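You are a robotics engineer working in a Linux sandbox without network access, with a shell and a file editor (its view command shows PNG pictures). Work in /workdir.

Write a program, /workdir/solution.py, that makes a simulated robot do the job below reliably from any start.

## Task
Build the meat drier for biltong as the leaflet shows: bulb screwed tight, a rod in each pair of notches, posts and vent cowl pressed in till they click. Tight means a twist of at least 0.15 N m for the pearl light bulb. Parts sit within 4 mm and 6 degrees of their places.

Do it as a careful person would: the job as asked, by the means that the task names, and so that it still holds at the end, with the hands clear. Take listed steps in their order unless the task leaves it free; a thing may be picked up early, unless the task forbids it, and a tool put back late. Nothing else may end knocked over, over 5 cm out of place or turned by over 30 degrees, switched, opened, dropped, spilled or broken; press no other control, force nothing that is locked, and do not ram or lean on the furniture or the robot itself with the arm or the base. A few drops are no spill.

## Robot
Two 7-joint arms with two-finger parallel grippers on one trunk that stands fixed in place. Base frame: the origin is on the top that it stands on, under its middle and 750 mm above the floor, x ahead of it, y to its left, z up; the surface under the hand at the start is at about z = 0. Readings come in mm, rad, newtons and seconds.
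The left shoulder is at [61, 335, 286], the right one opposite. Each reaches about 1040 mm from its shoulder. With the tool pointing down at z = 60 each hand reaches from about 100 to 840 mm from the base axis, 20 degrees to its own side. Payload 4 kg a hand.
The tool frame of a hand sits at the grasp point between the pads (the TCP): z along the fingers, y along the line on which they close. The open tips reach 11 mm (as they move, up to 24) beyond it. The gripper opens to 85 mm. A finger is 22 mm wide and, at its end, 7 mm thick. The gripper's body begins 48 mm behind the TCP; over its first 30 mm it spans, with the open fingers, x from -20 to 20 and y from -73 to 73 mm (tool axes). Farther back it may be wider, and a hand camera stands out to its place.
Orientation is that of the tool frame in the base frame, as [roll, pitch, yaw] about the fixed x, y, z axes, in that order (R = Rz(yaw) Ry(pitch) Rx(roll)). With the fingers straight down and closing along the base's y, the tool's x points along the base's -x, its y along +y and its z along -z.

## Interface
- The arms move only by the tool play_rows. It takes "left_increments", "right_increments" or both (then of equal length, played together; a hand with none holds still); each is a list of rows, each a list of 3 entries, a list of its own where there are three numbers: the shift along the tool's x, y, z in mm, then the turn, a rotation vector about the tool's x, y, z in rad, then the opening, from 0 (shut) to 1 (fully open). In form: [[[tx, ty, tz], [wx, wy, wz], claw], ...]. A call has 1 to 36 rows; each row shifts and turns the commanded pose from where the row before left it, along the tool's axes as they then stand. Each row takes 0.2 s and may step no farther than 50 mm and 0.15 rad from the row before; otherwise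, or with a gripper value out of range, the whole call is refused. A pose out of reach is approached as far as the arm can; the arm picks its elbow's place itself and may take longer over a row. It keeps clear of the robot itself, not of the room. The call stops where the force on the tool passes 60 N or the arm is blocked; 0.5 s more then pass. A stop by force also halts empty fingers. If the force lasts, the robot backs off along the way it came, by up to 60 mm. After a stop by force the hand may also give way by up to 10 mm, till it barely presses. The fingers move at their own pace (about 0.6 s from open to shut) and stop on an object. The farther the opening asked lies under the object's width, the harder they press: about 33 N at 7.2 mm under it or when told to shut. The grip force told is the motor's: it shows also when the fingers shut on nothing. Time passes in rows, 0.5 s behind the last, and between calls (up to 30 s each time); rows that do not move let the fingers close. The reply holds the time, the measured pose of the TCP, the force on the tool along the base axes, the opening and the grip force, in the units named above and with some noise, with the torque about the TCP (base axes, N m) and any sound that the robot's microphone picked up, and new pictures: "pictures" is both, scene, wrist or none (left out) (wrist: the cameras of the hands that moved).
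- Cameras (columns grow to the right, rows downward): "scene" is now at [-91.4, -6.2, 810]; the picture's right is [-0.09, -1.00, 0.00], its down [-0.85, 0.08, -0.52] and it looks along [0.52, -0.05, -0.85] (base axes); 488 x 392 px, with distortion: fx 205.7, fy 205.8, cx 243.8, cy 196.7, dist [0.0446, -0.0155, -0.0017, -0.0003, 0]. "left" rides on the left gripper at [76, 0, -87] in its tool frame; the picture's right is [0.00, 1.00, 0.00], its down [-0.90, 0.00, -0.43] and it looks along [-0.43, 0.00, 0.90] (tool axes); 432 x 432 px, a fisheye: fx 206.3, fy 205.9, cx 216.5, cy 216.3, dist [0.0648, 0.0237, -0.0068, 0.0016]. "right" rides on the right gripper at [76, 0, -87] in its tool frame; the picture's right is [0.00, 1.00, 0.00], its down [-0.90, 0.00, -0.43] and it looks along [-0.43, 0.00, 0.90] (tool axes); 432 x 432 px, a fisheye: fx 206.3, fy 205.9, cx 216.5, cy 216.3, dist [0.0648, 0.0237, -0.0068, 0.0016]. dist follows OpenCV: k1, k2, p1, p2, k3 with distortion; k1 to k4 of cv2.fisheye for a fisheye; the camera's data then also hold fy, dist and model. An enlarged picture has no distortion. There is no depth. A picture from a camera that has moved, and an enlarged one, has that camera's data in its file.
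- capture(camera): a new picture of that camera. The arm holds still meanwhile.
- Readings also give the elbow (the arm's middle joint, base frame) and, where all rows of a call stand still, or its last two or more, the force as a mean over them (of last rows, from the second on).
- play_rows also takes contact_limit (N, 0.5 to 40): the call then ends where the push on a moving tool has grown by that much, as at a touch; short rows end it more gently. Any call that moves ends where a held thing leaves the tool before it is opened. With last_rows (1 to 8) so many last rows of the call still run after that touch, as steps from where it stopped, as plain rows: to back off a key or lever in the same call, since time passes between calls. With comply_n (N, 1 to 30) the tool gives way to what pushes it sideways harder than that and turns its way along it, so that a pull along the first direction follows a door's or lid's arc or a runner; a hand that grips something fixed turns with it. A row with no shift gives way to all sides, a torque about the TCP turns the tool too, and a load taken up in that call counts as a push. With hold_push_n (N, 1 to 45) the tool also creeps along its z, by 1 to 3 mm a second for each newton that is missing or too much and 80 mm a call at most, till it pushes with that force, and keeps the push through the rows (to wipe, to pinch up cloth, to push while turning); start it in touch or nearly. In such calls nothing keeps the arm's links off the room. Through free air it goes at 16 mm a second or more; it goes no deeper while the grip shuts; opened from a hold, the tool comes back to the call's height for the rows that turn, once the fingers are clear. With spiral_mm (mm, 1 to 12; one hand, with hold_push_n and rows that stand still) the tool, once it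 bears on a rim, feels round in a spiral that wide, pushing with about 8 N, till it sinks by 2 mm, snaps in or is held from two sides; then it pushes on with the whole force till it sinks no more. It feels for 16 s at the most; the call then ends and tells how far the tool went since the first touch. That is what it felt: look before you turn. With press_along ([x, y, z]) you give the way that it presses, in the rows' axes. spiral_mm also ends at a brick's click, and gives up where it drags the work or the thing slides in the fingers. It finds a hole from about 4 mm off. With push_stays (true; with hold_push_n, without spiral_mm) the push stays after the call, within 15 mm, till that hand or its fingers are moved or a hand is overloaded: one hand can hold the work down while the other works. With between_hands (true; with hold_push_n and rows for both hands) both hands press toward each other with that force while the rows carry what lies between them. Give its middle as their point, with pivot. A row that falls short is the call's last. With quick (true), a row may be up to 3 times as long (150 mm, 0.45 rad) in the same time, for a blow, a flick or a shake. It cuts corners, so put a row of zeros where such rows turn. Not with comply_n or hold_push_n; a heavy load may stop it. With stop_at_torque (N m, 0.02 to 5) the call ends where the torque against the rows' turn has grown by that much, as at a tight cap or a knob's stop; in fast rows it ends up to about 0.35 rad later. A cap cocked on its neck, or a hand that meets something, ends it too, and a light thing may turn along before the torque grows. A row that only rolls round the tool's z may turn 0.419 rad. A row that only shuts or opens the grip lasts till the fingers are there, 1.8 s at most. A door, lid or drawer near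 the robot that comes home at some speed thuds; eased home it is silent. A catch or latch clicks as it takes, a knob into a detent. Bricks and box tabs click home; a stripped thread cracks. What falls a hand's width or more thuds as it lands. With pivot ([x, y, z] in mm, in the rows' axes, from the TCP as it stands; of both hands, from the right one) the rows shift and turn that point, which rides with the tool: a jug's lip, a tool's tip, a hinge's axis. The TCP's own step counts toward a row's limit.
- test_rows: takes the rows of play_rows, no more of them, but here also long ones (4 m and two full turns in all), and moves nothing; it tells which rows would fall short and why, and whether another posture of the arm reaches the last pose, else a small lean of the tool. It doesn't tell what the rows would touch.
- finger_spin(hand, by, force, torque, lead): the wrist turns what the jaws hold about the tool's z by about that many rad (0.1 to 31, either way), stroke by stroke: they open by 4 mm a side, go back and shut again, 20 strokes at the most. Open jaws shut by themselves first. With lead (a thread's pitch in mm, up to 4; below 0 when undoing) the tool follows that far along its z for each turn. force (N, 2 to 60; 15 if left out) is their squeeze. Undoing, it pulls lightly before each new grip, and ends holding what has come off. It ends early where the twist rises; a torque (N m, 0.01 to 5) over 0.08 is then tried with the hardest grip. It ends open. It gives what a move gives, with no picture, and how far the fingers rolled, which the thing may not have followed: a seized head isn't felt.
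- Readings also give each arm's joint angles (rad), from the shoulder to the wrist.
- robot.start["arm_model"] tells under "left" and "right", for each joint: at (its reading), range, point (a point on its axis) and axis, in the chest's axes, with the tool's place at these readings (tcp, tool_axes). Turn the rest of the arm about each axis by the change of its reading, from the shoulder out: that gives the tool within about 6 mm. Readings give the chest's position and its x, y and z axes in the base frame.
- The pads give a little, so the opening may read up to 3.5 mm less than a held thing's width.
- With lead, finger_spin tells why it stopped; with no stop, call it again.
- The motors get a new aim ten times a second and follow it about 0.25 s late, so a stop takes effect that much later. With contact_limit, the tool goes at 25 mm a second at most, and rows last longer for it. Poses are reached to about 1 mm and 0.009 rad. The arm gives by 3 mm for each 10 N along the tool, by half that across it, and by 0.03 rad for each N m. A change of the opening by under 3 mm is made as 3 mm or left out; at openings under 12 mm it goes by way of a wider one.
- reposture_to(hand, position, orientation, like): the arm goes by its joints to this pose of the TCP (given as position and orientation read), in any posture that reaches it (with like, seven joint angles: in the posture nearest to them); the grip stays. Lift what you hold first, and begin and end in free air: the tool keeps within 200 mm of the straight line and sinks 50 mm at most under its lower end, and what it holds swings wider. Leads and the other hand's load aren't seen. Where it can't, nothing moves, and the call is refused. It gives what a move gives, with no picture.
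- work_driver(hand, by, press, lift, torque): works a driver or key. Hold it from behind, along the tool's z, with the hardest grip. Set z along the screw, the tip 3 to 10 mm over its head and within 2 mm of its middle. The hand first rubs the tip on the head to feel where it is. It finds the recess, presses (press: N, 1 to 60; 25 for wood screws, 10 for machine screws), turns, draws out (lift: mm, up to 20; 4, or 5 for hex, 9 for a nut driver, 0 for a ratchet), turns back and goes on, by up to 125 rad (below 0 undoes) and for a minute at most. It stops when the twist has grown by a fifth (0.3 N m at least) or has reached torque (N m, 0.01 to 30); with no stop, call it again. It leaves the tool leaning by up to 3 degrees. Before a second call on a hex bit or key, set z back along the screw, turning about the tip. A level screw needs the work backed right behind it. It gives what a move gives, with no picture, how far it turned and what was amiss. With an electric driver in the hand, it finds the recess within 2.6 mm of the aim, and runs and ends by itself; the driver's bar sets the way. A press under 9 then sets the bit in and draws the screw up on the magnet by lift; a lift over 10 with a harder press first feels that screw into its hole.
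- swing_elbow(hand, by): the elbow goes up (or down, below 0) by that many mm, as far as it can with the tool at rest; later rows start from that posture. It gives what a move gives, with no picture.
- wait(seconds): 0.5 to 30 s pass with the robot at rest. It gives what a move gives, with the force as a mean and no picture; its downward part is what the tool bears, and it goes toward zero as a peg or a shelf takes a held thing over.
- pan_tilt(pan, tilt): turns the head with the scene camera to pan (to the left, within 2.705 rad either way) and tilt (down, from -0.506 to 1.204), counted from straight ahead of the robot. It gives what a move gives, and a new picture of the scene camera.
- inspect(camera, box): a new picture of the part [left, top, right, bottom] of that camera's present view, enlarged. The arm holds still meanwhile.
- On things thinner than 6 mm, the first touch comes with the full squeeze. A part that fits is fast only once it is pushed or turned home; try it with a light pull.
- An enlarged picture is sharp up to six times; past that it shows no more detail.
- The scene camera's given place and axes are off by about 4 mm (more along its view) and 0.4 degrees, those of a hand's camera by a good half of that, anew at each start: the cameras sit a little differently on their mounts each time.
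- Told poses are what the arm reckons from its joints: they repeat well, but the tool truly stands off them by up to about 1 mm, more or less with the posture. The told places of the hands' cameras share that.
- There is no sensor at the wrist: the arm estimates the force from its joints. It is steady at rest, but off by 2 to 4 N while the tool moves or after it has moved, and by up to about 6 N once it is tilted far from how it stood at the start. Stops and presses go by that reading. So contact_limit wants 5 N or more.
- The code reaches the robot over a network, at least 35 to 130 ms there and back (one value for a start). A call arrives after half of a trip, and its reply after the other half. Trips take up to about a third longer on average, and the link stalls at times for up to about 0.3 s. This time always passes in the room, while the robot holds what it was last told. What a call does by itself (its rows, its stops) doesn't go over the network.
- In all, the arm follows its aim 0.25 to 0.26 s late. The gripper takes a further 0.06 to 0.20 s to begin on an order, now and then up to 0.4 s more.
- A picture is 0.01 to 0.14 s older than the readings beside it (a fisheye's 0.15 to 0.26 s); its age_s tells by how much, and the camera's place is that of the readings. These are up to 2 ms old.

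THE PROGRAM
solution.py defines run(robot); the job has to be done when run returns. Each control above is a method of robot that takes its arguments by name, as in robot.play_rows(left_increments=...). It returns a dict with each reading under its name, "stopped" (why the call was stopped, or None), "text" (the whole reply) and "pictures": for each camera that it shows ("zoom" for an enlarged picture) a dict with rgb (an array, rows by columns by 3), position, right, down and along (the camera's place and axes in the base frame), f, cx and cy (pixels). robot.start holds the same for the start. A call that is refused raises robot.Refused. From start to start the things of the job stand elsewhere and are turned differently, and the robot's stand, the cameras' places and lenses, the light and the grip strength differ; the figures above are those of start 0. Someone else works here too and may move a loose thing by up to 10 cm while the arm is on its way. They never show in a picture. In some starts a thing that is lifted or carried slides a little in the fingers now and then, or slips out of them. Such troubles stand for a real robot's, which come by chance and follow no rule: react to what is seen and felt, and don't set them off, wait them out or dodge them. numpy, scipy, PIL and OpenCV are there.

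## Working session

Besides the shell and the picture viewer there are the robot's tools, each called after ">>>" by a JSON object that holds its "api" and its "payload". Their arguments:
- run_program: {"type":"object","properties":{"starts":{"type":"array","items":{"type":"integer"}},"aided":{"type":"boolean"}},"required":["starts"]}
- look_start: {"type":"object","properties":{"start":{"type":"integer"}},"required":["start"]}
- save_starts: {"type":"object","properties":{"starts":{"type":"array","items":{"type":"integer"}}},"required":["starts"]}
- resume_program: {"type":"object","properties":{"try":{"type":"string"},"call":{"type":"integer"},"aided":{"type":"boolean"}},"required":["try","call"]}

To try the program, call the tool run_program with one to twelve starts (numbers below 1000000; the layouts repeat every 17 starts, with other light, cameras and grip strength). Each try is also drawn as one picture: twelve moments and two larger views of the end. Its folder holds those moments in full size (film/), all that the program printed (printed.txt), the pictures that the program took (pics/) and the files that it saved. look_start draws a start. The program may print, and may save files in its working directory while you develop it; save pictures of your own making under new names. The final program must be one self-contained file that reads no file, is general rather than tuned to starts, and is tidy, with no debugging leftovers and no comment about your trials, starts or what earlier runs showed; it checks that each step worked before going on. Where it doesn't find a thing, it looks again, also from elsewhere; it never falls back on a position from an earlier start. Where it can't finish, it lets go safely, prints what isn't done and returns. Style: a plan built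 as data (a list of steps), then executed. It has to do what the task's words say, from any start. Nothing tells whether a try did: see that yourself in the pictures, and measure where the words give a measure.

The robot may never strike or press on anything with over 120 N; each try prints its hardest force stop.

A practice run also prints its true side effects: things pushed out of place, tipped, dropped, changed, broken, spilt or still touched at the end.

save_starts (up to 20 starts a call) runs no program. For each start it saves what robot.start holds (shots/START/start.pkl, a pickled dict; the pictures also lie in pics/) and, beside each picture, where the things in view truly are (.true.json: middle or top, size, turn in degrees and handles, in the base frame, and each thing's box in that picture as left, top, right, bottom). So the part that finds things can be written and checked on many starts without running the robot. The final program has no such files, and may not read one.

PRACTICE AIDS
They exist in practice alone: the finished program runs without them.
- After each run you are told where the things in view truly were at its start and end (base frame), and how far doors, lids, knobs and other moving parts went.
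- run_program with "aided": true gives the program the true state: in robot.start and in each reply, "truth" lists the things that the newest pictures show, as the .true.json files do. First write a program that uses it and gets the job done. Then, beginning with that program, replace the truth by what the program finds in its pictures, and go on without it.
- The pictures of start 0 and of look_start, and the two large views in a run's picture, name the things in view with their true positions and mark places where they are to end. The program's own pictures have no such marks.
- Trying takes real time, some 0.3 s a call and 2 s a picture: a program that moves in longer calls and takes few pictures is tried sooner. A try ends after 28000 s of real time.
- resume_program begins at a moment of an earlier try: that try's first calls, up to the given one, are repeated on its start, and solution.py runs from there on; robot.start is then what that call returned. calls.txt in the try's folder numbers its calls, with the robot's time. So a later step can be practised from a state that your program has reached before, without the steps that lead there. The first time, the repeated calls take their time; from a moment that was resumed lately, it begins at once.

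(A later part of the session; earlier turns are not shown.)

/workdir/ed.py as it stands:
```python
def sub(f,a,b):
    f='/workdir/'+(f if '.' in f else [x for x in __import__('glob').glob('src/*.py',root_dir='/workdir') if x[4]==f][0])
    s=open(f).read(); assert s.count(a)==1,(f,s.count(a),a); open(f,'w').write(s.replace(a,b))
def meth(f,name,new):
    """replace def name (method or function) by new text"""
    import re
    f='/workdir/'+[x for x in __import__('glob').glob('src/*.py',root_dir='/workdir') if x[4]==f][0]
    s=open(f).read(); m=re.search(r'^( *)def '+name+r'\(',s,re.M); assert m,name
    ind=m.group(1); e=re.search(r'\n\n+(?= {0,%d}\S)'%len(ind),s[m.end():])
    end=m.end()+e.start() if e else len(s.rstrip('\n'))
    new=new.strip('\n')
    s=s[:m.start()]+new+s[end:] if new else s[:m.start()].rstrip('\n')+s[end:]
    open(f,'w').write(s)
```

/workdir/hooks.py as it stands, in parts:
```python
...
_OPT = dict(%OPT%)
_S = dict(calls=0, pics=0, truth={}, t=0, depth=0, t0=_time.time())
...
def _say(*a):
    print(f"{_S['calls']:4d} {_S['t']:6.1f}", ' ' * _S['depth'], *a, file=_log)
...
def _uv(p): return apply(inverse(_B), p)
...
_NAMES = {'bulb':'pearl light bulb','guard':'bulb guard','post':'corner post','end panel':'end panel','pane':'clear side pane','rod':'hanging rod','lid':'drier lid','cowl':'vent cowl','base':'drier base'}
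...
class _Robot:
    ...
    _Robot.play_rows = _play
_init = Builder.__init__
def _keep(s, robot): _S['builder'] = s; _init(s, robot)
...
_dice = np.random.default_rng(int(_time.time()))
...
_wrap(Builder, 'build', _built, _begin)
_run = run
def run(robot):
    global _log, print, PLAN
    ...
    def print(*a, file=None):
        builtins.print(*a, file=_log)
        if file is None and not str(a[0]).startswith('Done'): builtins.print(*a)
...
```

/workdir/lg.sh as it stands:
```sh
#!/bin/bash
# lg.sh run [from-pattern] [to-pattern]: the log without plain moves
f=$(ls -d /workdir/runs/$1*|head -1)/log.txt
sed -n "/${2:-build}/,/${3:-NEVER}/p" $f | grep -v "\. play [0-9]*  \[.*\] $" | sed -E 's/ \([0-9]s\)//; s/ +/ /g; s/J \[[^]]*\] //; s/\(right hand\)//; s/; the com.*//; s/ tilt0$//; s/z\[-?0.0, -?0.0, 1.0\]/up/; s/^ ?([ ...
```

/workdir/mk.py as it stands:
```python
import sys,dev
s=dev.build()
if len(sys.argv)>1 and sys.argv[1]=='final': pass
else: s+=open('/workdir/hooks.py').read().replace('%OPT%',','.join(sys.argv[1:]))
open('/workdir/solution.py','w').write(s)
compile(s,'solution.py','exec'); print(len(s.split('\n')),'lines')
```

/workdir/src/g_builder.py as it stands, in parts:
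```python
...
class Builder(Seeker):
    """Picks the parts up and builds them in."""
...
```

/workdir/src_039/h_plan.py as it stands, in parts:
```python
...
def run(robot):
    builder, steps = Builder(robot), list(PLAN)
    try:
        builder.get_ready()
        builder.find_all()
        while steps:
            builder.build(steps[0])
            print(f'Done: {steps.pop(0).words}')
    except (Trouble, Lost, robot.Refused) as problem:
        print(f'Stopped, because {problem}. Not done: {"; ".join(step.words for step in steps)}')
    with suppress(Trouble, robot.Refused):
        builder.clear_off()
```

```bash
cd /workdir; sed -n 58,245p src/b_shapes.py
```

```text
    def lines(self, eye):
        """The short pieces of edge that show from a point."""
        shown = [self.marks[np.einsum('ij,ij->i', eye - self.marks[:, 0], self.marks[:, 2]) >= 0, :2]]
        axes = turn(swing(Z, self.middle - eye + 1e-6))[:3, :3]

        def flat(points):
            local = (points - eye) @ axes
            return (1000 * local[:, :2] / np.maximum(local[:, 2:], 1)).astype(np.float32)

        rims = [hull[cv2.convexHull(flat(hull), returnPoints=False)[:, 0]] for hull in self.hulls]
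        for rim in rims:
            cut = pieces(rim, np.roll(rim, -1, 0))
            for other in (flat(r) for r in rims if r is not rim):
                cut = cut[[cv2.pointPolygonTest(other, p, False) < 0 for p in flat(cut.mean(1)).tolist()]]
            shown.append(cut)
        return np.concatenate(shown)

    def sample(self, picture, pose, count):
        """Points spread evenly along the edges in a picture, their normals there, and the length shown in px."""
        cut = self.lines(apply(inverse(pose), picture.eye))
        cut = cut[picture.shows(apply(pose, cut.mean(1)))]
        run = np.diff(picture.project(apply(pose, cut)), axis=1)[:, 0]
        length = np.linalg.norm(run, axis=1)
        total = length.sum()
        if total < 12:
            return None
        along = (np.arange(count) + .5) * total / count
        index = np.searchsorted(np.cumsum(length), along)
        part = 1 - (np.cumsum(length)[index] - along) / length[index]
        points = cut[index, 0] + (cut[index, 1] - cut[index, 0]) * part[:, None]
        return points, unit(run[index]) @ np.array([[0., 1], [-1, 0]]), total


def hand_boxes(width):
    """The hand at an opening, as boxes (pose, half sizes) in the tool frame."""
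    def link(a, b, half_x, half_thick):
        (ya, za), (yb, zb) = a, b
        pose = moved(turn(X * np.degrees(np.arctan2(ya - yb, zb - za))), (0, (ya + yb) / 2, (za + zb) / 2))
        return pose, np.array([half_x, half_thick, np.hypot(ya - yb, za - zb) / 2])

    half, tip = width / 2, finger_tip(width)
    elbow = np.interp(width, (0, 40, 85), (56, 62, 63)), np.interp(width, (0, 40, 85), (-61, -73, -87))
    boxes = [(shift(0, 0, -63), np.array([20, 30, 15])), (shift(0, 0, -108), np.array([37, 42, 32])),
             (shift(76, 0, -100) @ turn(Y * -25), np.array([18, 20, 14])),
             (shift(56, 0, -153), np.array([15, 47, 14])), (shift(-43, 0, -102), np.array([12, 21, 17]))]
    for side in (1, -1):
        for a, b, half_x, half_thick in (((half + 3.6, tip), (half + 3.6, tip - 38), 11, 3.6),
                                         ((half + 6, tip - 22), (half + 26, tip - 52), 13, 6),
                                         ((half + 26, tip - 47), elbow, 13, 6),
                                         ((half + 8, tip - 40), (14, -77), 19.5, 6.5)):
            boxes.append(link((side * a[0], a[1]), (side * b[0], b[1]), half_x, half_thick))
    return boxes


def finger_tip(width):
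    """How far the finger tips reach beyond the TCP at an opening."""
    return np.sqrt(57.5 ** 2 - (width / 2 - 5.7) ** 2) - 33


@cache
def hand_points(width):
    boxes = hand_boxes(width) + [(shift(40, 0, -125), np.array([40, 20, 12]))]
    return np.vstack([apply(pose, block(-half, half, 7 if half[1] < 7 else 16)) for pose, half in boxes]
                     + [circle(48, z, 16) for z in range(-140, -340, -25)])


# The board's and the base's frames lie in the middle of their top faces, the bulb's in the middle of its
# globe, the rod's in its middle, and those of all other parts in the middle of their undersides.
BOARD_HALF, BOARD_THICK = (440, 170), 12
STANDS = [(x, -125) for x in (230, 286, 342, 398)]
END_RACKS, PANE_RACKS = [(225, 60), (280, 60)], [(340, 60), (400, 60)]
CRADLES = [(0, y) for y in (-61, -103, -145)]
BLOCKS = ([(x, y, 16, 16, 24) for x, y in STANDS] + [(x + a, y, 4, 9, 18) for x, y in CRADLES for a in (-73, 73)]
          + [(x + a, y + side * b, 3, 12, 15) for racks, b in ((END_RACKS, 35.5), (PANE_RACKS, 56))
             for x, y in racks for a in (-5, 5) for side in (-1, 1)])
BASE_HALF, BASE_THICK, BASE_LEVEL = (112, 82), 28, 40
HOLES = [(x, y) for x in (-90, 90) for y in (-60, 60)]
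HOLE_DEPTH, POST_LENGTH, PANEL_HEIGHT, NOTCH_DEPTH = 18, 218, 198, 24
LID_LEVEL = 191.5
NOTCHES = (-30, 0, 30)
GLOBE = [(22.5 * np.sin(t), 22.5 * np.cos(t)) for t in np.radians(np.arange(0, 181, 12))]
GLASS = GLOBE[:11] + [(13.2, -24)]
CAP = [(13, -24), (13, -42), (7, -47.5)]
GUARD = [(28.3, 0), (28.3, 86), (27.2, 89.5), (0, 94)]
COWL_HEAD = [(27.5, 9), (28, 24), (25.8, 27.1), (19.5, 29.7), (10, 31.5), (0, 32)]
COWL_STEM = [(19, 0), (20.5, 9)]


def checker(z, x=0, y=0):
    """The pattern on a post's top."""
    return [mark(oblong(4, 4, z, x, y))] + [mark(oblong(2.55, 2.55, z, x + a, y + b))
                                            for a in (-6.55, 6.55) for b in (-6.55, 6.55)]


def plate_marks(low, high):
    """The edges of the base or the lid."""
    top, bottom = oblong(*BASE_HALF, high), oblong(*BASE_HALF, low)
    return [mark(top)] + [mark(bottom[[k - 1, k]], side, False) for k, side in enumerate((X, Y, -X, -Y))]


def panel_marks(half, notches):
    top = [(half, PANEL_HEIGHT)]
    for x in notches[::-1]:
        side = [(8.5, PANEL_HEIGHT), (4.5, PANEL_HEIGHT - 7), (4.5, PANEL_HEIGHT - NOTCH_DEPTH)]
        top += [(x + a, z) for a, z in side] + [(x - a, z) for a, z in side[::-1]]
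    top += [(-half, PANEL_HEIGHT)]
    marks = []
    for y in (-1.5, 1.5):
        marks.append(mark([(x, y, z) for x, z in top + [(-half, 8), (3 - half, 0), (half - 3, 0), (half, 8)]], Y * y))
        for x in (-half, half):
            marks.append(mark([(x, y, 8), (x, y, PANEL_HEIGHT)], X * x, closed=False))
    flats = [(a, b, za) for (a, za), (b, zb) in zip(top, top[1:]) if za == zb]
    return marks + [mark(oblong((a - b) / 2, 1.5, z, (a + b) / 2)) for a, b, z in flats]


BOARD = Shape(marks=[mark(oblong(*BOARD_HALF, 0))])
LEAFLET_CORNERS = np.array([(-210, -75, 4), (210, -75, 4), (210, 76, 265), (-210, 76, 265)])
LEAFLET = Shape(marks=[mark(LEAFLET_CORNERS, np.zeros(3))], colour='pale',
                spots=[(x, -75 + 151 * t, 4 + 261 * t) for x in (-205, -70, 70, 205) for t in (.02, .5, .98)])
HOLDER_MARKS = [mark(circle(19.1, 28)), mark(circle(14.7, 28))]
HOLDER = Shape(marks=HOLDER_MARKS, colour='pale', spots=circle(16.7, 28, 8))
BASE = Shape(marks=plate_marks(-BASE_THICK, 0) + [mark(oblong(10.55, 10.55, 0, x, y)) for x, y in HOLES],
             colour='wood', spots=oblong(60, 55, 0))
BASE_AND_HOLDER = Shape(marks=[BASE.marks] + HOLDER_MARKS)
FRAME = Shape(marks=[m for x, y in HOLES for m in checker(POST_LENGTH - HOLE_DEPTH, x, y)])
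RING = Shape(marks=[mark(circle(20.3, 14.5)), mark(circle(15, 14.5))], colour='wood', spots=circle(17.6, 14.5, 8))
BALL = Shape([lathe(GLOBE)], colour='pale', spots=np.vstack([circle(14, 0, 8), [(0, 0, 0)]]))
BULB = Shape([lathe(GLASS), lathe(CAP)], colour='pale', spots=circle(12, 0, 6))
GUARD_SHAPE = Shape([lathe(GUARD)], [mark(circle(27.2, 89.5))], 'grey', circle(14, 92, 6))
GROOVES = [mark([(x, 10, 30), (x, 10, 205)], Y, False) @ turn(Z * yaw)[:3, :3]
           for x in (-2, 2) for yaw in (0, 90, 180, 270)]
POST = Shape([corners((-10, -10, 0), (10, 10, POST_LENGTH - 5))], checker(POST_LENGTH) + GROOVES)
VENT_MARKS = [mark(oblong(35, 25, y, 0, 48)[:, (0, 2, 1)], Y * y) for y in (-1.5, 1.5)]
END_PANEL = Shape(marks=panel_marks(55, NOTCHES) + VENT_MARKS, colour='pale',
                  spots=[(x, 0, PANEL_HEIGHT - 3) for x in (-46, -15, 15, 46)])
PANE = Shape(marks=panel_marks(85, ()))
ROD = Shape([lathe([(4, -102), (4, 102)])], [mark(circle(4, z, 12), np.zeros(3)) for z in (-102, 102) * 3],
            'brown', Z * spread(-98, 98, 28)[:, None])
COLLAR_MARKS = [mark(circle(27, 33)), mark(circle(21.5, 33))]
COLLAR = Shape(marks=COLLAR_MARKS, colour='wood', spots=circle(40, 20, 8))
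LID = Shape(marks=COLLAR_MARKS + plate_marks(0, 16.6), colour='wood', spots=oblong(95, 65, 16.6))
TOP = Shape(marks=[LID.marks + np.array([[1], [1], [0]]) * Z * LID_LEVEL])
COWL = Shape([lathe(COWL_HEAD), lathe(COWL_STEM)], [mark(circle(28, 24))], 'red', circle(17, 24, 8))


# ---------------------------------------------------------------- matching shapes to pictures

def rate(shape, pose, pictures, blur, turns=None, shifts=np.zeros((1, 3)), count=100):
    """How well a shape matches the pictures, from about 0 to 1, after each of some small turns and shifts."""
    total, weight = 0, 25
    for picture in pictures:
        sample = shape.sample(picture, pose, count)
        if sample is None:
            continue
        points, normals, length = sample

        def pixels(local):
            world = apply(pose, local)
            return picture.project((world if turns is None else world @ turns.transpose(0, 2, 1)) + shifts[:, None])

        match = picture.agreement(pixels(points), normals, blur * picture.scale(apply(pose, points.mean(0)))).mean(1)
        if shape.colour:
            spots = shape.spots[picture.shows(apply(pose, shape.spots))]
            if len(spots):
                match *= .3 + .7 * picture.likeness(shape.colour, pixels(spots)).mean(1)
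        share = min(length, 100 + length / 4)
        total, weight = total + match * share, weight + share
    return total / weight + np.zeros(len(shifts))


def quality(shape, pose, pictures, blur=.5):
    return rate(shape, pose, pictures, blur, count=200)[0]


def evidence(shape, pose, pictures, ways=(Z,)):
    """How much speaks for a shape being at a pose, by those of its edges that would show a shift along some ways."""
    total = 0
    for picture in pictures:
        sample = shape.sample(picture, pose, 300)
        if sample is not None:
            points, normals, length = apply(pose, sample[0]), *sample[1:]
            pixels, scale = picture.project(points), picture.scale(apply(pose, sample[0]).mean(0))
            shifts = [((picture.project(points + way) - pixels) * normals).sum(1) / scale for way in ways]
            match = picture.agreement(pixels, normals, .5 * scale)
            total += (np.minimum(np.square(shifts).sum(0) / .16, 1) * (match - .15)).mean() * length
    return total
```

```bash
cd /workdir; python3 mk.py; ./lg.sh 040_start100 "= 9 " "= 10 " | head -80
```

```text
1903 lines
412 > build ==================== 9 slide in clear pane 2 real 839s
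416 < fit #252 PANE q0.54 [400.1 59.7 12.2] z[-0.03, 0.0, 1.0] h-270.0 
416 < choose [0.6, 0.0, 0.0, 1.0]
416 > pick 
419 < fit #253 PANE q0.54 [400.1 61.1 12.3] z[-0.03, 0.0, 1.0] h-270.0 
420 . play 2 {'cl': 20} [394. 61.4 247.7] w18.0 F [1, 1, -1] 
422 . play 12 {'cl': 10} [395.5 61.3 177.2] w18.0 F [0, 0, -1] 
423 > bring 
424 . play 3 {'cl': 10} [395.4 61.1 206.3] w2.9 F [0, 0, -3] 
428 < pane_depth 33
428 < fit #254 PANE q0.52 [400.8 60.2 41.6] z[-0.03, 0.01, 1.0] h-270.4 
428 < fit #255 PANE q0.51 [400.6 58.1 43.5] z[-0.03, 0.03, 1.0] h-270.5 
428 < fit #256 PANE q0.52 [400.8 59.9 42. ] z[-0.03, 0.01, 1.0] h-270.5 
428 < look_at_grip check_grip grip [ 0.9 -0.2 164.8] [-0.1 0.8 0.3] 
429 . play 36 {'cl': 10} [365.1 17.3 210.4] w3.2 F [1, -1, 0] stopped in row 22 : TOUCH
430 . play 4 {'cl': 15} [379.3 34.8 213.5] w2.9 F [0, 2, -2] 
434 < pane_depth 28
434 < fit #257 PANE q0.30 [369.5 34.2 47. ] up h-180.1 
434 < fit #258 PANE q0.27 [416.8 34. 50.6] z[-0.24, 0.0, 0.97] h-180.2 
434 < fit #259 PANE q0.24 [420.1 33.8 48.2] z[-0.27, 0.0, 0.96] h-180.2 
434 < look_at_grip check_grip SLID grip [ 36.7 0.3 163.1] [-0. 13.9 -0.2] 
435 . play 36 {'cl': 10} [355.5 9.8 220.5] w2.9 F [0, -1, -1] stopped in row 4 : TOUCH
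436 . play 5 {'cl': 15} [379.6 34.6 228.1] w2.9 F [1, 1, -1] 
440 < pane_depth 25
440 < fit #260 PANE q0.30 [418.4 33. 64.8] z[-0.25, 0.01, 0.97] h-179.6 
440 < fit #261 PANE q0.28 [436.3 33.6 71.8] z[-0.36, 0.0, 0.93] h-179.4 
440 < fit #262 PANE q0.29 [418.6 33. 65.1] z[-0.25, 0.01, 0.97] h-179.7 
440 < look_at_grip check_grip grip [ 37.9 0.4 163.5] [-0. 14.3 -0.1] 
441 . play 36 {'cl': 10} [ 5.2 -30.8 215.1] w2.9 F [0, 1, -2] 
442 . play 1 {'cl': 10} [ 5.2 -30.8 214.8] w2.9 F [0, 0, -2] 
446 < pane_depth 60
446 < fit #263 PANE q0.37 [ 2.1 -29.5 47.5] z[-0.0, -0.01, 1.0] h-179.5 
446 < fit #264 PANE q0.43 [ -2.4 -32.3 36. ] z[0.04, 0.01, 1.0] h-179.6 
446 < fit #265 PANE q0.42 [ -0.6 -32.3 35.6] z[0.04, 0.01, 1.0] h-179.5 
446 < look_at_grip check_grip SLID grip [ 34.7 0.3 175.6] [-0.1 11.3 -0.3] 
452 < pane_depth inf
452 < fit #266 PANE q0.33 [ 1.3 -31.4 251.6] z[-0.01, 0.1, 1.0] h-179.7 
452 < fit #267 PANE q0.33 [ -4.4 -31.5 250.5] z[0.02, 0.1, 0.99] h-179.9 
452 < fit #268 PANE q0.36 [ 0.4 -33.9 225.2] z[-0.01, 0.1, 1.0] h-179.9 
452 < look_at_grip check_grip SLID grip [ 39.6 0.8 201.1] [-0.1 11.4 0. ] 
454 > insert 
456 < fit #269 FRAME q0.63 [ 0.9 64.5 40.4] up h0.0 
460 < pane_depth 30
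460 < fit #270 PANE q0.31 [ 2.2 5.1 245.7] z[-0.01, -0.0, 1.0] h-180.0 
460 < fit #271 PANE q0.34 [ -9.8 5.2 222.5] z[0.03, -0.0, 1.0] h-180.0 
460 < fit #272 PANE q0.29 [ 3.6 5.2 219.9] z[-0.01, -0.0, 1.0] h-179.9 
460 < look_at_grip check_grip grip [ 40.5 0.5 201.4] [-0. 11.8 0. ] 
461 . play 2 {'cl': 20} [ 2.5 5. 452.5] w2.9 F [0, 0, -2] 
463 . play 9 {'cl': 7} [ 1.1 5.6 427.2] w2.9 F [1, 0, -2] 
464 . play 21 {'cl': 15} [ 3.8 5.7 403.9] w2.9 F [-1, 0, -1] stopped in row 5 : TOUCH
467 < fit #273 FRAME q0.62 [ 0.7 64.2 40.4] up h-0.0 
471 < pane_depth 35
471 < fit #274 PANE q0.25 [ 9.2 2.1 248.3] z[-0.02, 0.02, 1.0] h-180.1 
471 < fit #275 PANE q0.27 [ 9.5 2.1 242.7] z[-0.03, 0.02, 1.0] h-180.2 
471 < fit #276 PANE q0.21 [ 10.9 2.5 221.4] z[-0.03, 0.01, 1.0] h-180.3 
471 < look_at_grip check_grip SLID grip [ 46.5 2. 199.1] [-0.4 13.2 0.4] 
472 . play 2 {'cl': 20} [ 1. 4. 453.6] w2.9 F [-1, 0, -3] 
473 < line_up again
474 . play 9 {'cl': 7} [ 2.8 6.6 425.9] w2.9 F [0, 0, -2] 
475 . play 21 {'cl': 15} [ 6.4 7. 393.6] w2.9 F [0, 0, -2] stopped in row 6 : TOUCH
478 < fit #277 FRAME q0.65 [ 0.8 64.6 40.3] up h-0.0 
482 < pane_depth 33
482 < fit #278 PANE q0.26 [ 10.8 2.5 248.1] z[-0.01, 0.02, 1.0] h-180.1 
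482 < fit #279 PANE q0.22 [-25.2 3.2 235.2] z[0.14, 0.02, 0.99] h-180.2 
482 < fit #280 PANE q0.22 [ 9.3 1.5 192.8] z[-0.0, 0.02, 1.0] h-180.2 
482 < look_at_grip check_grip SLID grip [ 54.4 3.4 196.3] [-0.8 15.1 0.5] 
483 . play 2 {'cl': 20} [ -0.9 4.7 452.6] w2.9 F [1, 1, -3] 
484 < line_up again
485 . play 9 {'cl': 7} [ 1.1 6.9 426. ] w2.9 F [-1, 1, -3] 
486 . play 21 {'cl': 15} [ 2.4 6.6 391.9] w2.9 F [0, 0, -2] stopped in row 7 : TOUCH
489 < fit #281 FRAME q0.63 [ 0.9 64.4 40.3] up h-0.0 
493 < pane_depth 33
493 < fit #282 PANE q0.25 [ -7.5 5.2 249.2] z[0.02, 0.01, 1.0] h-179.9 
493 < fit #283 PANE q0.26 [-29.3 4.5 236.7] z[0.15, 0.01, 0.99] h-180.0 
493 < fit #284 PANE q0.26 [-10.9 6.2 221.3] z[0.02, 0.0, 1.0] h-180.0 
493 < look_at_grip check_grip SLID grip [ 45.7 2. 195.7] [-0.5 14.2 0.4] 
494 . play 2 {'cl': 20} [ 3.4 5.5 448. ] w2.9 F [-2, 0, -2] 
496 < line_up again
497 . play 9 {'cl': 7} [ 3.5 5.9 423.7] w2.9 F [-1, 0, -2] 
498 . play 21 {'cl': 15} [ 8.8 5.5 389.6] w2.9 F [0, 1, -3] stopped in row 7 : TOUCH
```

```bash
cd /workdir; ls runs | tail -12; python3 mk.py "resume='/workdir/runs/040_start100/state09.pkl'" until=10 chunk=36 keep=1
```

```text
040_start100
040_start101
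040_start102
040_start103
040_start104
040_start105
040_start106
040_start107
041_start100
042_start100
043_start105
044_start100
1903 lines
```

>>> {"api": "resume_program", "payload": {"try": "040_start100", "call": 412, "aided": true}}

```text
start 100: the program ran to its end; ended at 905 s after 54 calls; force stops 0; side effects: none; picture: runs/045_start100/film.png
truly, at the start (base frame, mm): bulb guard middle [587.0, -359.0, 59.0], turned 55.0 degrees; end panel middle [285.0, 19.0, 111.0], turned 135.0 degrees; clear side pane middle [203.0, 101.0, 111.0], turned 135.0 degrees; end panel middle [246.0, 58.0, 111.0], turned 135.0 degrees; clear side pane middle [161.0, 143.0, 111.0], turned 135.0 degrees; hanging rod middle [527.0, -52.0, 28.0], turned 135.0 degrees; hanging rod middle [557.0, -22.0, 28.0], turned 135.0 degrees; hanging rod middle [587.0, 7.0, 28.0], turned 135.0 degrees; drier lid middle [757.0, -226.0, 29.0], turned -36.0 degrees; pearl light bulb middle [654.0, -438.0, 31.0], turned -154.0 degrees; corner post middle [410.0, 156.0, 121.0], turned 135.0 degrees; corner post middle [370.0, 195.0, 121.0], turned 135.0 degrees; corner post middle [331.0, 235.0, 121.0], turned 135.0 degrees; corner post middle [291.0, 274.0, 121.0], turned 135.0 degrees; vent cowl middle [752.0, -473.0, 22.0], turned 139.0 degrees; meat drier leaflet middle [418.0, -460.0, 133.0], turned 131.0 degrees
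truly, at the end (base frame, mm): bulb guard middle [439.0, -141.0, 87.0], turned 56.0 degrees; end panel middle [375.0, -76.0, 139.0], turned 135.0 degrees; clear side pane middle [395.0, -183.0, 139.0], turned 45.0 degrees; end panel middle [503.0, -204.0, 139.0], turned 135.0 degrees; clear side pane middle [481.0, -97.0, 139.0], turned -135.0 degrees; hanging rod middle [527.0, -52.0, 28.0], turned 135.0 degrees; hanging rod middle [557.0, -22.0, 28.0], turned 135.0 degrees; hanging rod middle [587.0, 7.0, 28.0], turned 135.0 degrees; drier lid middle [757.0, -226.0, 29.0], turned -36.0 degrees; corner post middle [545.0, -162.0, 131.0], turned 135.0 degrees; corner post middle [460.0, -247.0, 131.0], turned 135.0 degrees; corner post middle [417.0, -35.0, 131.0], turned 135.0 degrees; corner post middle [332.0, -119.0, 131.0], turned 135.0 degrees; vent cowl middle [752.0, -473.0, 22.0], turned 139.0 degrees; meat drier leaflet middle [414.0, -469.0, 133.0], turned 130.0 degrees; drier base middle [439.0, -141.0, 40.0], turned 135.0 degrees
real 80s cpu 15s calls 466 pics 27 mem 203
```

```bash
cd /workdir; ./lg.sh 045_start100 "= 9 " | head -60
```

```text
413 > build ==================== 9 slide in clear pane 2 real 0s
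417 < fit #0 PANE q0.54 [400.3 59.7 12. ] z[-0.03, 0.0, 1.0] h-270.0 ERR[ 0.4 -0.9 -0.1] tilt2
417 < choose [0.6, 0.0, 0.0, 1.0]
417 > pick 
420 < fit #1 PANE q0.55 [400.6 60.4 11.9] z[-0.03, -0.0, 1.0] h-270.0 ERR[ 0.6 -0.5 -0.1] tilt2
421 . play 2 {'cl': 20} [394.1 60.4 247. ] w18.0 F [0, 1, 0] 
423 . play 12 {'cl': 10} [396.2 60. 176.6] w18.0 F [0, 0, 1] 
424 > bring 
425 . play 3 {'pictures': 'scene', 'cl': 10} [395.7 60.2 206. ] w2.9 F [1, 1, -2] 
425 TRUE [397.8 61.4 140. ] {'yaw': 135.0, 'tilt': 2, 'foot_top_z': [41.0, 239.0]}
429 < pane_depth 34
429 < fit #2 PANE q0.56 [400.9 60.3 42.1] z[-0.03, 0.0, 1.0] h-269.8 ERR[ 0.2 -1. 1.1] tilt2
429 < fit #3 PANE q0.54 [400.9 54.9 43.8] z[-0.03, 0.04, 1.0] h-270.0 ERR[ 0.1 -2.7 2.6] tilt2
429 < fit #4 PANE q0.56 [400.9 59.7 42.5] z[-0.03, 0.0, 1.0] h-269.9 ERR[ 0.1 -1.3 1.5] tilt2
429 < fit #5 PANE q0.52 [400.9 55.1 43.5] z[-0.03, 0.03, 1.0] h-269.9 ERR[ 0.1 -3.4 2.4] tilt2
429 < fit #6 PANE q0.31 [400.8 17.9 60.2] z[-0.03, 0.3, 0.95] h-270.2 ERR[ -0.2 -13.8 14.6] tilt2
429 < fit #7 PANE q0.33 [400.5 12.8 59.1] z[-0.03, 0.43, 0.9] h-270.5 ERR[-0.3 -6.1 8.4] tilt2
429 < fit #8 PANE q0.22 [400.5 -27.6 83.7] z[-0.03, 0.6, 0.8] h-270.9 ERR[ -0.5 -29.4 22.7] tilt2
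429 < fit #9 PANE q0.20 [400.1 119.6 62.7] z[-0.02, -0.52, 0.86] h-268.8 ERR[-0.1 7.2 7.5] tilt2
429 < look_at_grip check_grip grip [ -0.1 -0. 164. ] [-0.1 0. 0.2] ERR[ 0.2 -1. 1.1] tilt2
430 . play 36 {'pictures': 'scene', 'cl': 10} [197.9 -70.1 200.9] w2.9 F [0, 1, -3] 
430 TRUE [197. -70.1 135. ] {'yaw': -135.0, 'tilt': 0, 'foot_top_z': [35.0, 234.0]}
431 . play 2 {'pictures': 'scene', 'cl': 10} [198.3 -70.1 211.2] w2.9 F [1, 1, -3] 
431 TRUE [198.4 -70.1 145. ] {'yaw': -135.0, 'tilt': 0, 'foot_top_z': [45.0, 244.0]}
435 < pane_depth 31
435 < fit #10 PANE q0.45 [199. -69.9 45.7] up h-180.0 ERR[ 0.1 -0.1 -0.3]
435 < fit #11 PANE q0.45 [199.2 -69.9 45.8] z[-0.01, -0.0, 1.0] h-180.0 ERR[ 0.2 -0.1 -0.2]
435 < fit #12 PANE q0.45 [199.2 -69.9 45.7] z[-0.01, -0.0, 1.0] h-180.0 ERR[ 0.2 -0.1 -0.3]
435 < fit #13 PANE q0.45 [199.2 -69.9 45.8] z[-0.01, -0.0, 1.0] h-180.0 ERR[ 0.2 -0.1 -0.2]
435 < fit #14 PANE q0.33 [ 62.1 -70.8 122. ] z[0.58, -0.0, 0.81] h-179.6 ERR[-78.7 -0.7 57.4]
435 < fit #15 PANE q0.27 [ 26.2 -70.1 122.6] z[0.7, -0.0, 0.71] h-179.7 ERR[-102.8 -0.2 48.2]
435 < fit #16 PANE q0.22 [208.6 -69.6 -13.1] z[0.2, 0.0, 0.98] h-179.9 ERR[ 29.8 0.7 -61. ]
435 < fit #17 PANE q0.24 [174.1 -69.8 -10.6] z[0.37, 0.0, 0.93] h-179.8 ERR[ 12.6 0.6 -63.8]
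435 < look_at_grip check_grip grip [ 0.2 0.1 165.5] [0.1 0.1 0.1] ERR[ 0.1 -0.1 -0.3]
436 . play 17 {'pictures': 'scene', 'cl': 10} [ 0.8 -30.1 213.9] w2.9 F [0, 1, -2] 
436 TRUE [ 0.4 -30.5 147. ] {'yaw': -135.0, 'tilt': 0, 'foot_top_z': [48.0, 247.0]}
440 < pane_depth 32
440 < fit #18 PANE q0.63 [ 1.4 -30.7 48.7] up h-180.0 ERR[ 0.7 -0.3 -0.3]
440 < fit #19 PANE q0.56 [ 1.4 -30.7 51.9] z[-0.01, -0.0, 1.0] h-180.0 ERR[ 0.5 -0.3 2.9]
440 < fit #20 PANE q0.63 [ 1.5 -30.7 48.7] up h-180.0 ERR[ 0.7 -0.3 -0.3]
440 < fit #21 PANE q0.62 [ 1.4 -30.7 52.4] z[-0.01, -0.0, 1.0] h-180.0 ERR[ 0.4 -0.3 3.4]
440 < fit #22 PANE q0.32 [ 27.7 -30.6 37.1] z[0.21, 0.0, 0.98] h-179.9 ERR[ 48.6 0.2 -14.2]
440 < fit #23 PANE q0.48 [-19.6 -30.7 31.8] z[-0.29, 0.0, 0.96] h-180.2 ERR[-48.7 -0. -21.5]
440 < fit #24 PANE q0.36 [-58.6 -30.6 27.4] z[0.62, -0.0, 0.79] h-179.9 ERR[ 2. -0.2 -42.6]
440 < fit #25 PANE q0.29 [-123.8 -30.4 36.9] z[0.48, -0.0, 0.88] h-179.8 ERR[-77. -0.2 -24.1]
440 < look_at_grip check_grip grip [ -0.3 0.8 165.2] [-0. -0.1 0.1] ERR[ 0.7 -0.3 -0.3]
446 < pane_depth 32
446 < fit #26 PANE q0.61 [ 3. -30.5 252.2] z[-0.01, 0.09, 1.0] h-180.1 ERR[ 1. -0.3 0.8] tilt5
446 < fit #27 PANE q0.58 [ 5.2 -29.7 254.2] z[-0.02, 0.09, 1.0] h-180.1 ERR[1.9 0.2 2.8] tilt5
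446 < fit #28 PANE q0.61 [ 3.1 -30.5 252.2] z[-0.01, 0.09, 1.0] h-180.1 ERR[ 1. -0.3 0.8] tilt5
446 < fit #29 PANE q0.57 [ 4. -29.4 254.5] z[-0.02, 0.08, 1.0] h-180.0 ERR[1.3 0.3 3.1] tilt5
446 < fit #30 PANE q0.25 [ -6.9 -30.2 250.7] z[0.19, 0.09, 0.98] h-181.1 ERR[10.6 -0.4 -2.5] tilt5
446 < fit #31 PANE q0.15 [-173.8 -26.3 293.2] z[0.67, 0.06, 0.74] h-184.5 ERR[-108.6 1.3 16.4] tilt5
446 < fit #32 PANE q0.32 [ 39.5 -32.5 227.1] z[-0.55, 0.07, 0.83] h-176.8 ERR[-16.3 -4.2 -40.7] tilt5
446 < fit #33 PANE q0.26 [ 40.3 -35.1 194.1] z[-0.32, 0.08, 0.94] h-178.5 ERR[ 7.6 -5.6 -62.4] tilt5
446 < look_at_grip check_grip grip [ 0.4 0.6 165. ] [-0.2 0.1 0.1] ERR[ 1. -0.3 0.8] tilt5
447 > insert 
449 < fit #34 FRAME q0.55 [ 0.8 64.1 40.1] up h0.0 ERR[ 1. -0.8 14.1]
453 < pane_depth 31
453 < fit #35 PANE q0.59 [ 2.8 4.7 248.6] z[-0.01, -0.01, 1.0] h-179.8 ERR[0.9 0.1 1.6]
```

```bash
cd /workdir; ./lg.sh 041_start100 "= 9 " | grep -v "fit #" | head -24; grep -n "faults\|gape" hooks.py | head
```

```text
413 > build ==================== 9 slide in clear pane 2 real 355s
417 < choose [0.6, 0.0, 0.0, 1.0]
417 > pick 
421 . play 2 {'cl': 20} [393.8 60.3 246.9] w18.0 F [1, 1, 0] 
422 . play 12 {'cl': 10} [395.3 60.2 177.4] w18.0 F [0, 0, -1] 
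423 > bring 
424 . play 3 {'pictures': 'scene', 'cl': 10} [396. 59.8 207.3] w2.9 F [0, 0, -3] 
424 TRUE [397.8 60. 141. ] {'yaw': 135.0, 'tilt': 2, 'foot_top_z': [42.0, 240.0]}
428 < pane_depth 32
428 < look_at_grip check_grip grip [ 0. -0.4 166. ] [ 0.1 -0. 0. ] ERR[ 0.2 -0.3 -0.7] tilt2
429 . play 36 {'pictures': 'scene', 'cl': 10} [370.9 21.1 209.7] w3.2 F [-1, 0, 1] stopped in row 23 : TOUCH
429 TRUE [346.2 23.9 132. ] {'yaw': -135.0, 'tilt': 19, 'foot_top_z': [11.0, 253.0]}
430 . play 3 {'pictures': 'scene', 'cl': 15} [379.2 32.3 212.9] w2.9 F [1, 0, -2] 
430 TRUE [353.3 32.4 136. ] {'yaw': -135.0, 'tilt': 18, 'foot_top_z': [15.0, 256.0]}
434 < pane_depth 14
434 < look_at_grip check_grip SLID grip [ -2.8 0.5 184.2] [-0.2 -0.8 -0.3] ERR[25.6 0.3 -7.3] tilt18
435 . play 2 {'pictures': 'scene', 'cl': 10} [379.9 32.2 224.6] w2.9 F [0, 1, -3] 
435 TRUE [354. 33.1 147. ] {'yaw': -135.0, 'tilt': 18, 'foot_top_z': [27.0, 268.0]}
439 < pane_depth 10
439 < look_at_grip check_grip grip [ -3.2 0.5 184.1] [-0.2 -0.9 -0.2] ERR[25.3 -0.7 -7.5] tilt18
440 . play 19 {'pictures': 'scene', 'cl': 10} [310.3 -38.5 212.1] w2.9 F [1, 0, -2] stopped in row 8 : TOUCH
440 TRUE [287.5 -37.6 134. ] {'yaw': -135.0, 'tilt': 21, 'foot_top_z': [11.0, 256.0]}
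441 . play 4 {'pictures': 'scene', 'cl': 15} [323.1 -23.8 232.9] w2.9 F [1, 1, -2] 
441 TRUE [299.5 -22.8 155. ] {'yaw': -135.0, 'tilt': 21, 'foot_top_z': [32.0, 277.0]}
107:    if not (_OPT.get('faults') and b and b.held and rows and len(rows) > 1 and 'hold_push_n' not in k): return
110:    if _dice.random() < _OPT['faults']:
112:        if _OPT.get('gape') and _S.setdefault('gapes', 0) < _OPT['gape'] and len(rows) > 10:
113:            _S['gapes'] += 1; i = _OPT.get('row', 4)
115:        elif _OPT.get('gape'): rows[i][2] = rows[i - 1][2]; return
```

```bash
cd /workdir; python3 - <<'E'
from ed import *
sub('hooks.py', "_init = Builder.__init__", '''if _OPT.get('drop'):
    _rows2 = _Robot.__getattr__
    def _play2(s, right_increments=None, **k):
        f = _rows2(s, 'play_rows'); b = _S.get('builder')
        if right_increments is None: return f(**k)
        if b and b.held and k.get('contact_limit') == 10 and len(right_increments) >= 15 and b.held.kind.name in _OPT.get('on', b.held.kind.name):
            key = id(b.held); n = _S.setdefault('legs', {}).get(key, 0); _S['legs'][key] = n + 1
            if n == _OPT['drop'][0]:
                i = _OPT['drop'][1]; i = int(_dice.integers(1, len(right_increments) - 3)) if i is None else i
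                r = f(right_increments=right_increments[:i], **k)
                if r['stopped']: return r
                z = [0, 0, 0]; f(right_increments=[[z, z, (b.held.kind.width + 3) / 85], [z, z, right_increments[0][2]], [z, z, right_increments[0][2]]])
                _say('FAULT drop in row', i); right_increments = right_increments[i:]
                r = f(right_increments=right_increments, pictures='scene', **k)
                for t in r.get('truth', []):
                    if t['name'] == _NAMES[b.held.kind.name] and np.linalg.norm((np.array(t['centre']) - r['right_position'])[:2]) < 90:
                        _say('   TRUE', _uv(t['centre']), {a: v for a, v in t.items() if a not in ('name', 'centre', 'box', 'size', 'handles')})
                return r
        return f(right_increments=right_increments, **k)
    _Robot.play_rows = _play2
_init = Builder.__init__''')
sub('lg.sh', 'sed -n "/${2:-build}/,/${3:-NEVER}/p" $f |', 'sed -n "/${2:-build}/,/${3:-NEVER}/p" $f | grep -v "${NO:-NEVER}" |')
E
python3 mk.py "resume='/workdir/runs/040_start100/state09.pkl'" until=10 "drop=(0,15)" keep=1
```

```text
1923 lines
```

>>> {"api": "resume_program", "payload": {"try": "040_start100", "call": 412, "aided": true}}

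```text
start 100: the program ran to its end; ended at 924 s after 74 calls; force stops 0; side effects: none; picture: runs/046_start100/film.png
truly, at the start (base frame, mm): bulb guard middle [587.0, -359.0, 59.0], turned 55.0 degrees; end panel middle [285.0, 19.0, 111.0], turned 135.0 degrees; clear side pane middle [203.0, 101.0, 111.0], turned 135.0 degrees; end panel middle [246.0, 58.0, 111.0], turned 135.0 degrees; clear side pane middle [161.0, 143.0, 111.0], turned 135.0 degrees; hanging rod middle [527.0, -52.0, 28.0], turned 135.0 degrees; hanging rod middle [557.0, -22.0, 28.0], turned 135.0 degrees; hanging rod middle [587.0, 7.0, 28.0], turned 135.0 degrees; drier lid middle [757.0, -226.0, 29.0], turned -36.0 degrees; pearl light bulb middle [654.0, -438.0, 31.0], turned -154.0 degrees; corner post middle [410.0, 156.0, 121.0], turned 135.0 degrees; corner post middle [370.0, 195.0, 121.0], turned 135.0 degrees; corner post middle [331.0, 235.0, 121.0], turned 135.0 degrees; corner post middle [291.0, 274.0, 121.0], turned 135.0 degrees; vent cowl middle [752.0, -473.0, 22.0], turned 139.0 degrees; meat drier leaflet middle [418.0, -460.0, 133.0], turned 131.0 degrees
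truly, at the end (base frame, mm): bulb guard middle [439.0, -140.0, 87.0], turned 56.0 degrees; end panel middle [375.0, -76.0, 139.0], turned 135.0 degrees; clear side pane middle [395.0, -183.0, 139.0], turned 45.0 degrees; end panel middle [503.0, -204.0, 139.0], turned 135.0 degrees; clear side pane middle [481.0, -97.0, 139.0], turned -135.0 degrees; hanging rod middle [527.0, -52.0, 28.0], turned 135.0 degrees; hanging rod middle [557.0, -22.0, 28.0], turned 135.0 degrees; hanging rod middle [587.0, 7.0, 28.0], turned 135.0 degrees; drier lid middle [757.0, -226.0, 29.0], turned -36.0 degrees; corner post middle [545.0, -162.0, 131.0], turned 135.0 degrees; corner post middle [460.0, -247.0, 131.0], turned 135.0 degrees; corner post middle [417.0, -35.0, 131.0], turned 135.0 degrees; corner post middle [332.0, -119.0, 131.0], turned 135.0 degrees; vent cowl middle [752.0, -473.0, 22.0], turned 139.0 degrees; meat drier leaflet middle [414.0, -469.0, 133.0], turned 130.0 degrees; drier base middle [439.0, -141.0, 40.0], turned 135.0 degrees
real 98s cpu 20s calls 486 pics 40 mem 208
```

```bash
cd /workdir; NO="fit #\|pane_depth" ./lg.sh 046_start100 "= 9 " | head -70
```

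```text
413 > build ==================== 9 slide in clear pane 2 real 0s
417 < choose [0.6, 0.0, 0.0, 1.0]
417 > pick 
421 . play 2 {'cl': 20} [393.9 60.5 246.5] w18.0 F [1, 1, 0] 
423 . play 12 {'cl': 10} [395.6 60.1 176.1] w18.0 F [0, 0, 0] 
424 > bring 
425 . play 3 {'cl': 10} [395.8 59.5 206.6] w2.9 F [1, 2, -3] 
429 < look_at_grip check_grip grip [ -0.4 0.2 163.4] [-0.1 0.2 0.2] ERR[-0. -1. 2.2] tilt2
430 . play 15 {'cl': 10} [378.7 42.5 206.8] w2.9 F [1, 1, -3] 
431 FAULT drop in row 15
432 . play 21 {'pictures': 'scene', 'cl': 10} [328.5 -2.8 206.3] w4.9 F [-3, -2, 0] stopped in row 10 : TOUCH
432 TRUE [362.5 7.6 125. ] {'yaw': -135.0, 'tilt': 11, 'foot_top_z': [15.0, 235.0]}
433 . play 6 {'cl': 15} [366.8 27. 213.5] w2.9 F [1, 0, -1] 
440 < look_at_grip check_grip SLID grip [ 43.8 0.4 181. ] [0.1 6.9 0. ] ERR[ 0.8 -0.7 0.2] tilt8
441 . play 2 {'cl': 10} [366.6 27. 230.1] w2.9 F [1, 0, -2] 
445 < look_at_grip check_grip grip [ 43.7 0.3 180.8] [0. 6.8 0.1] ERR[ 0.8 -0.6 -0.1] tilt8
446 . play 15 {'cl': 10} [196.9 -52.3 229.3] w2.9 F [0, 0, -1] 
450 < look_at_grip check_grip grip [ 43.6 0.5 181.3] [0.1 6.8 0.1] ERR[ 0.7 -1.1 -0.3] tilt8
451 . play 24 {'cl': 10} [-12.2 -35.9 235.8] w2.9 F [0, -1, -3] 
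455 < look_at_grip check_grip grip [ 43.1 0.2 180.9] [0.1 6.7 0.1] ERR[0.5 0.3 0.3] tilt1
456 . play 4 {'cl': 10} [-20.4 -31.1 233.2] w2.9 F [1, -1, -1] 
460 < look_at_grip check_grip grip [ 43.3 0.2 181.1] [0. 6.9 0.1] ERR[ 0. -0.2 0.3]
466 < look_at_grip check_grip grip [ 43.2 0.1 180.7] [0.1 6.9 0. ] ERR[ 0.7 -0. 0.8] tilt5
467 > insert 
473 < look_at_grip check_grip grip [ 43.2 -0.1 180.3] [ 0.1 6.9 -0. ] ERR[ 0.2 -0. 0.9]
474 . play 2 {'cl': 20} [-20.4 4.7 430.8] w2.9 F [0, 0, -2] 
477 . play 9 {'cl': 7} [-20.6 5.9 406.8] w2.9 F [0, 0, -1] 
478 . play 21 {'cl': 15} [-19.6 4.6 239.5] w2.9 F [2, -2, 0] 
479 . play 9 {'cl': 9} [-19.8 4.2 225.2] w2.9 F [1, 0, 0] stopped in row 8 : TOUCH
479 < insert height 0.7
479 > release 
485 < standing 1.1
485 < build DONE slide in clear pane 2 miss [0. 0.9 1.1] tilt 0.2 (20s)
Done: slide in clear pane 2
486 . play 1 {'cl': 15} [-154.9 102.9 432.6] w18.0 F [-1, 0, 1] 
real 98s cpu 20s calls 486 pics 40 mem 208
```

```bash
cd /workdir; python3 - <<'E'
from ed import *
sub('h', "    except (Trouble, Lost, robot.Refused) as problem:", "    except Exception as problem:")
sub('hooks.py', "_run = run\n", '''def _traced(name):
    old = getattr(Builder, name)
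    def new(s, *a):
        try: return old(s, *a)
        except (Trouble, Lost): raise
        except Exception: print(_tb.format_exc()); raise
    setattr(Builder, name, new)
for _n in ('build', 'find_all', 'get_ready'): _traced(_n)
_run = run
''')
E
python3 mk.py
```

```text
1931 lines
```

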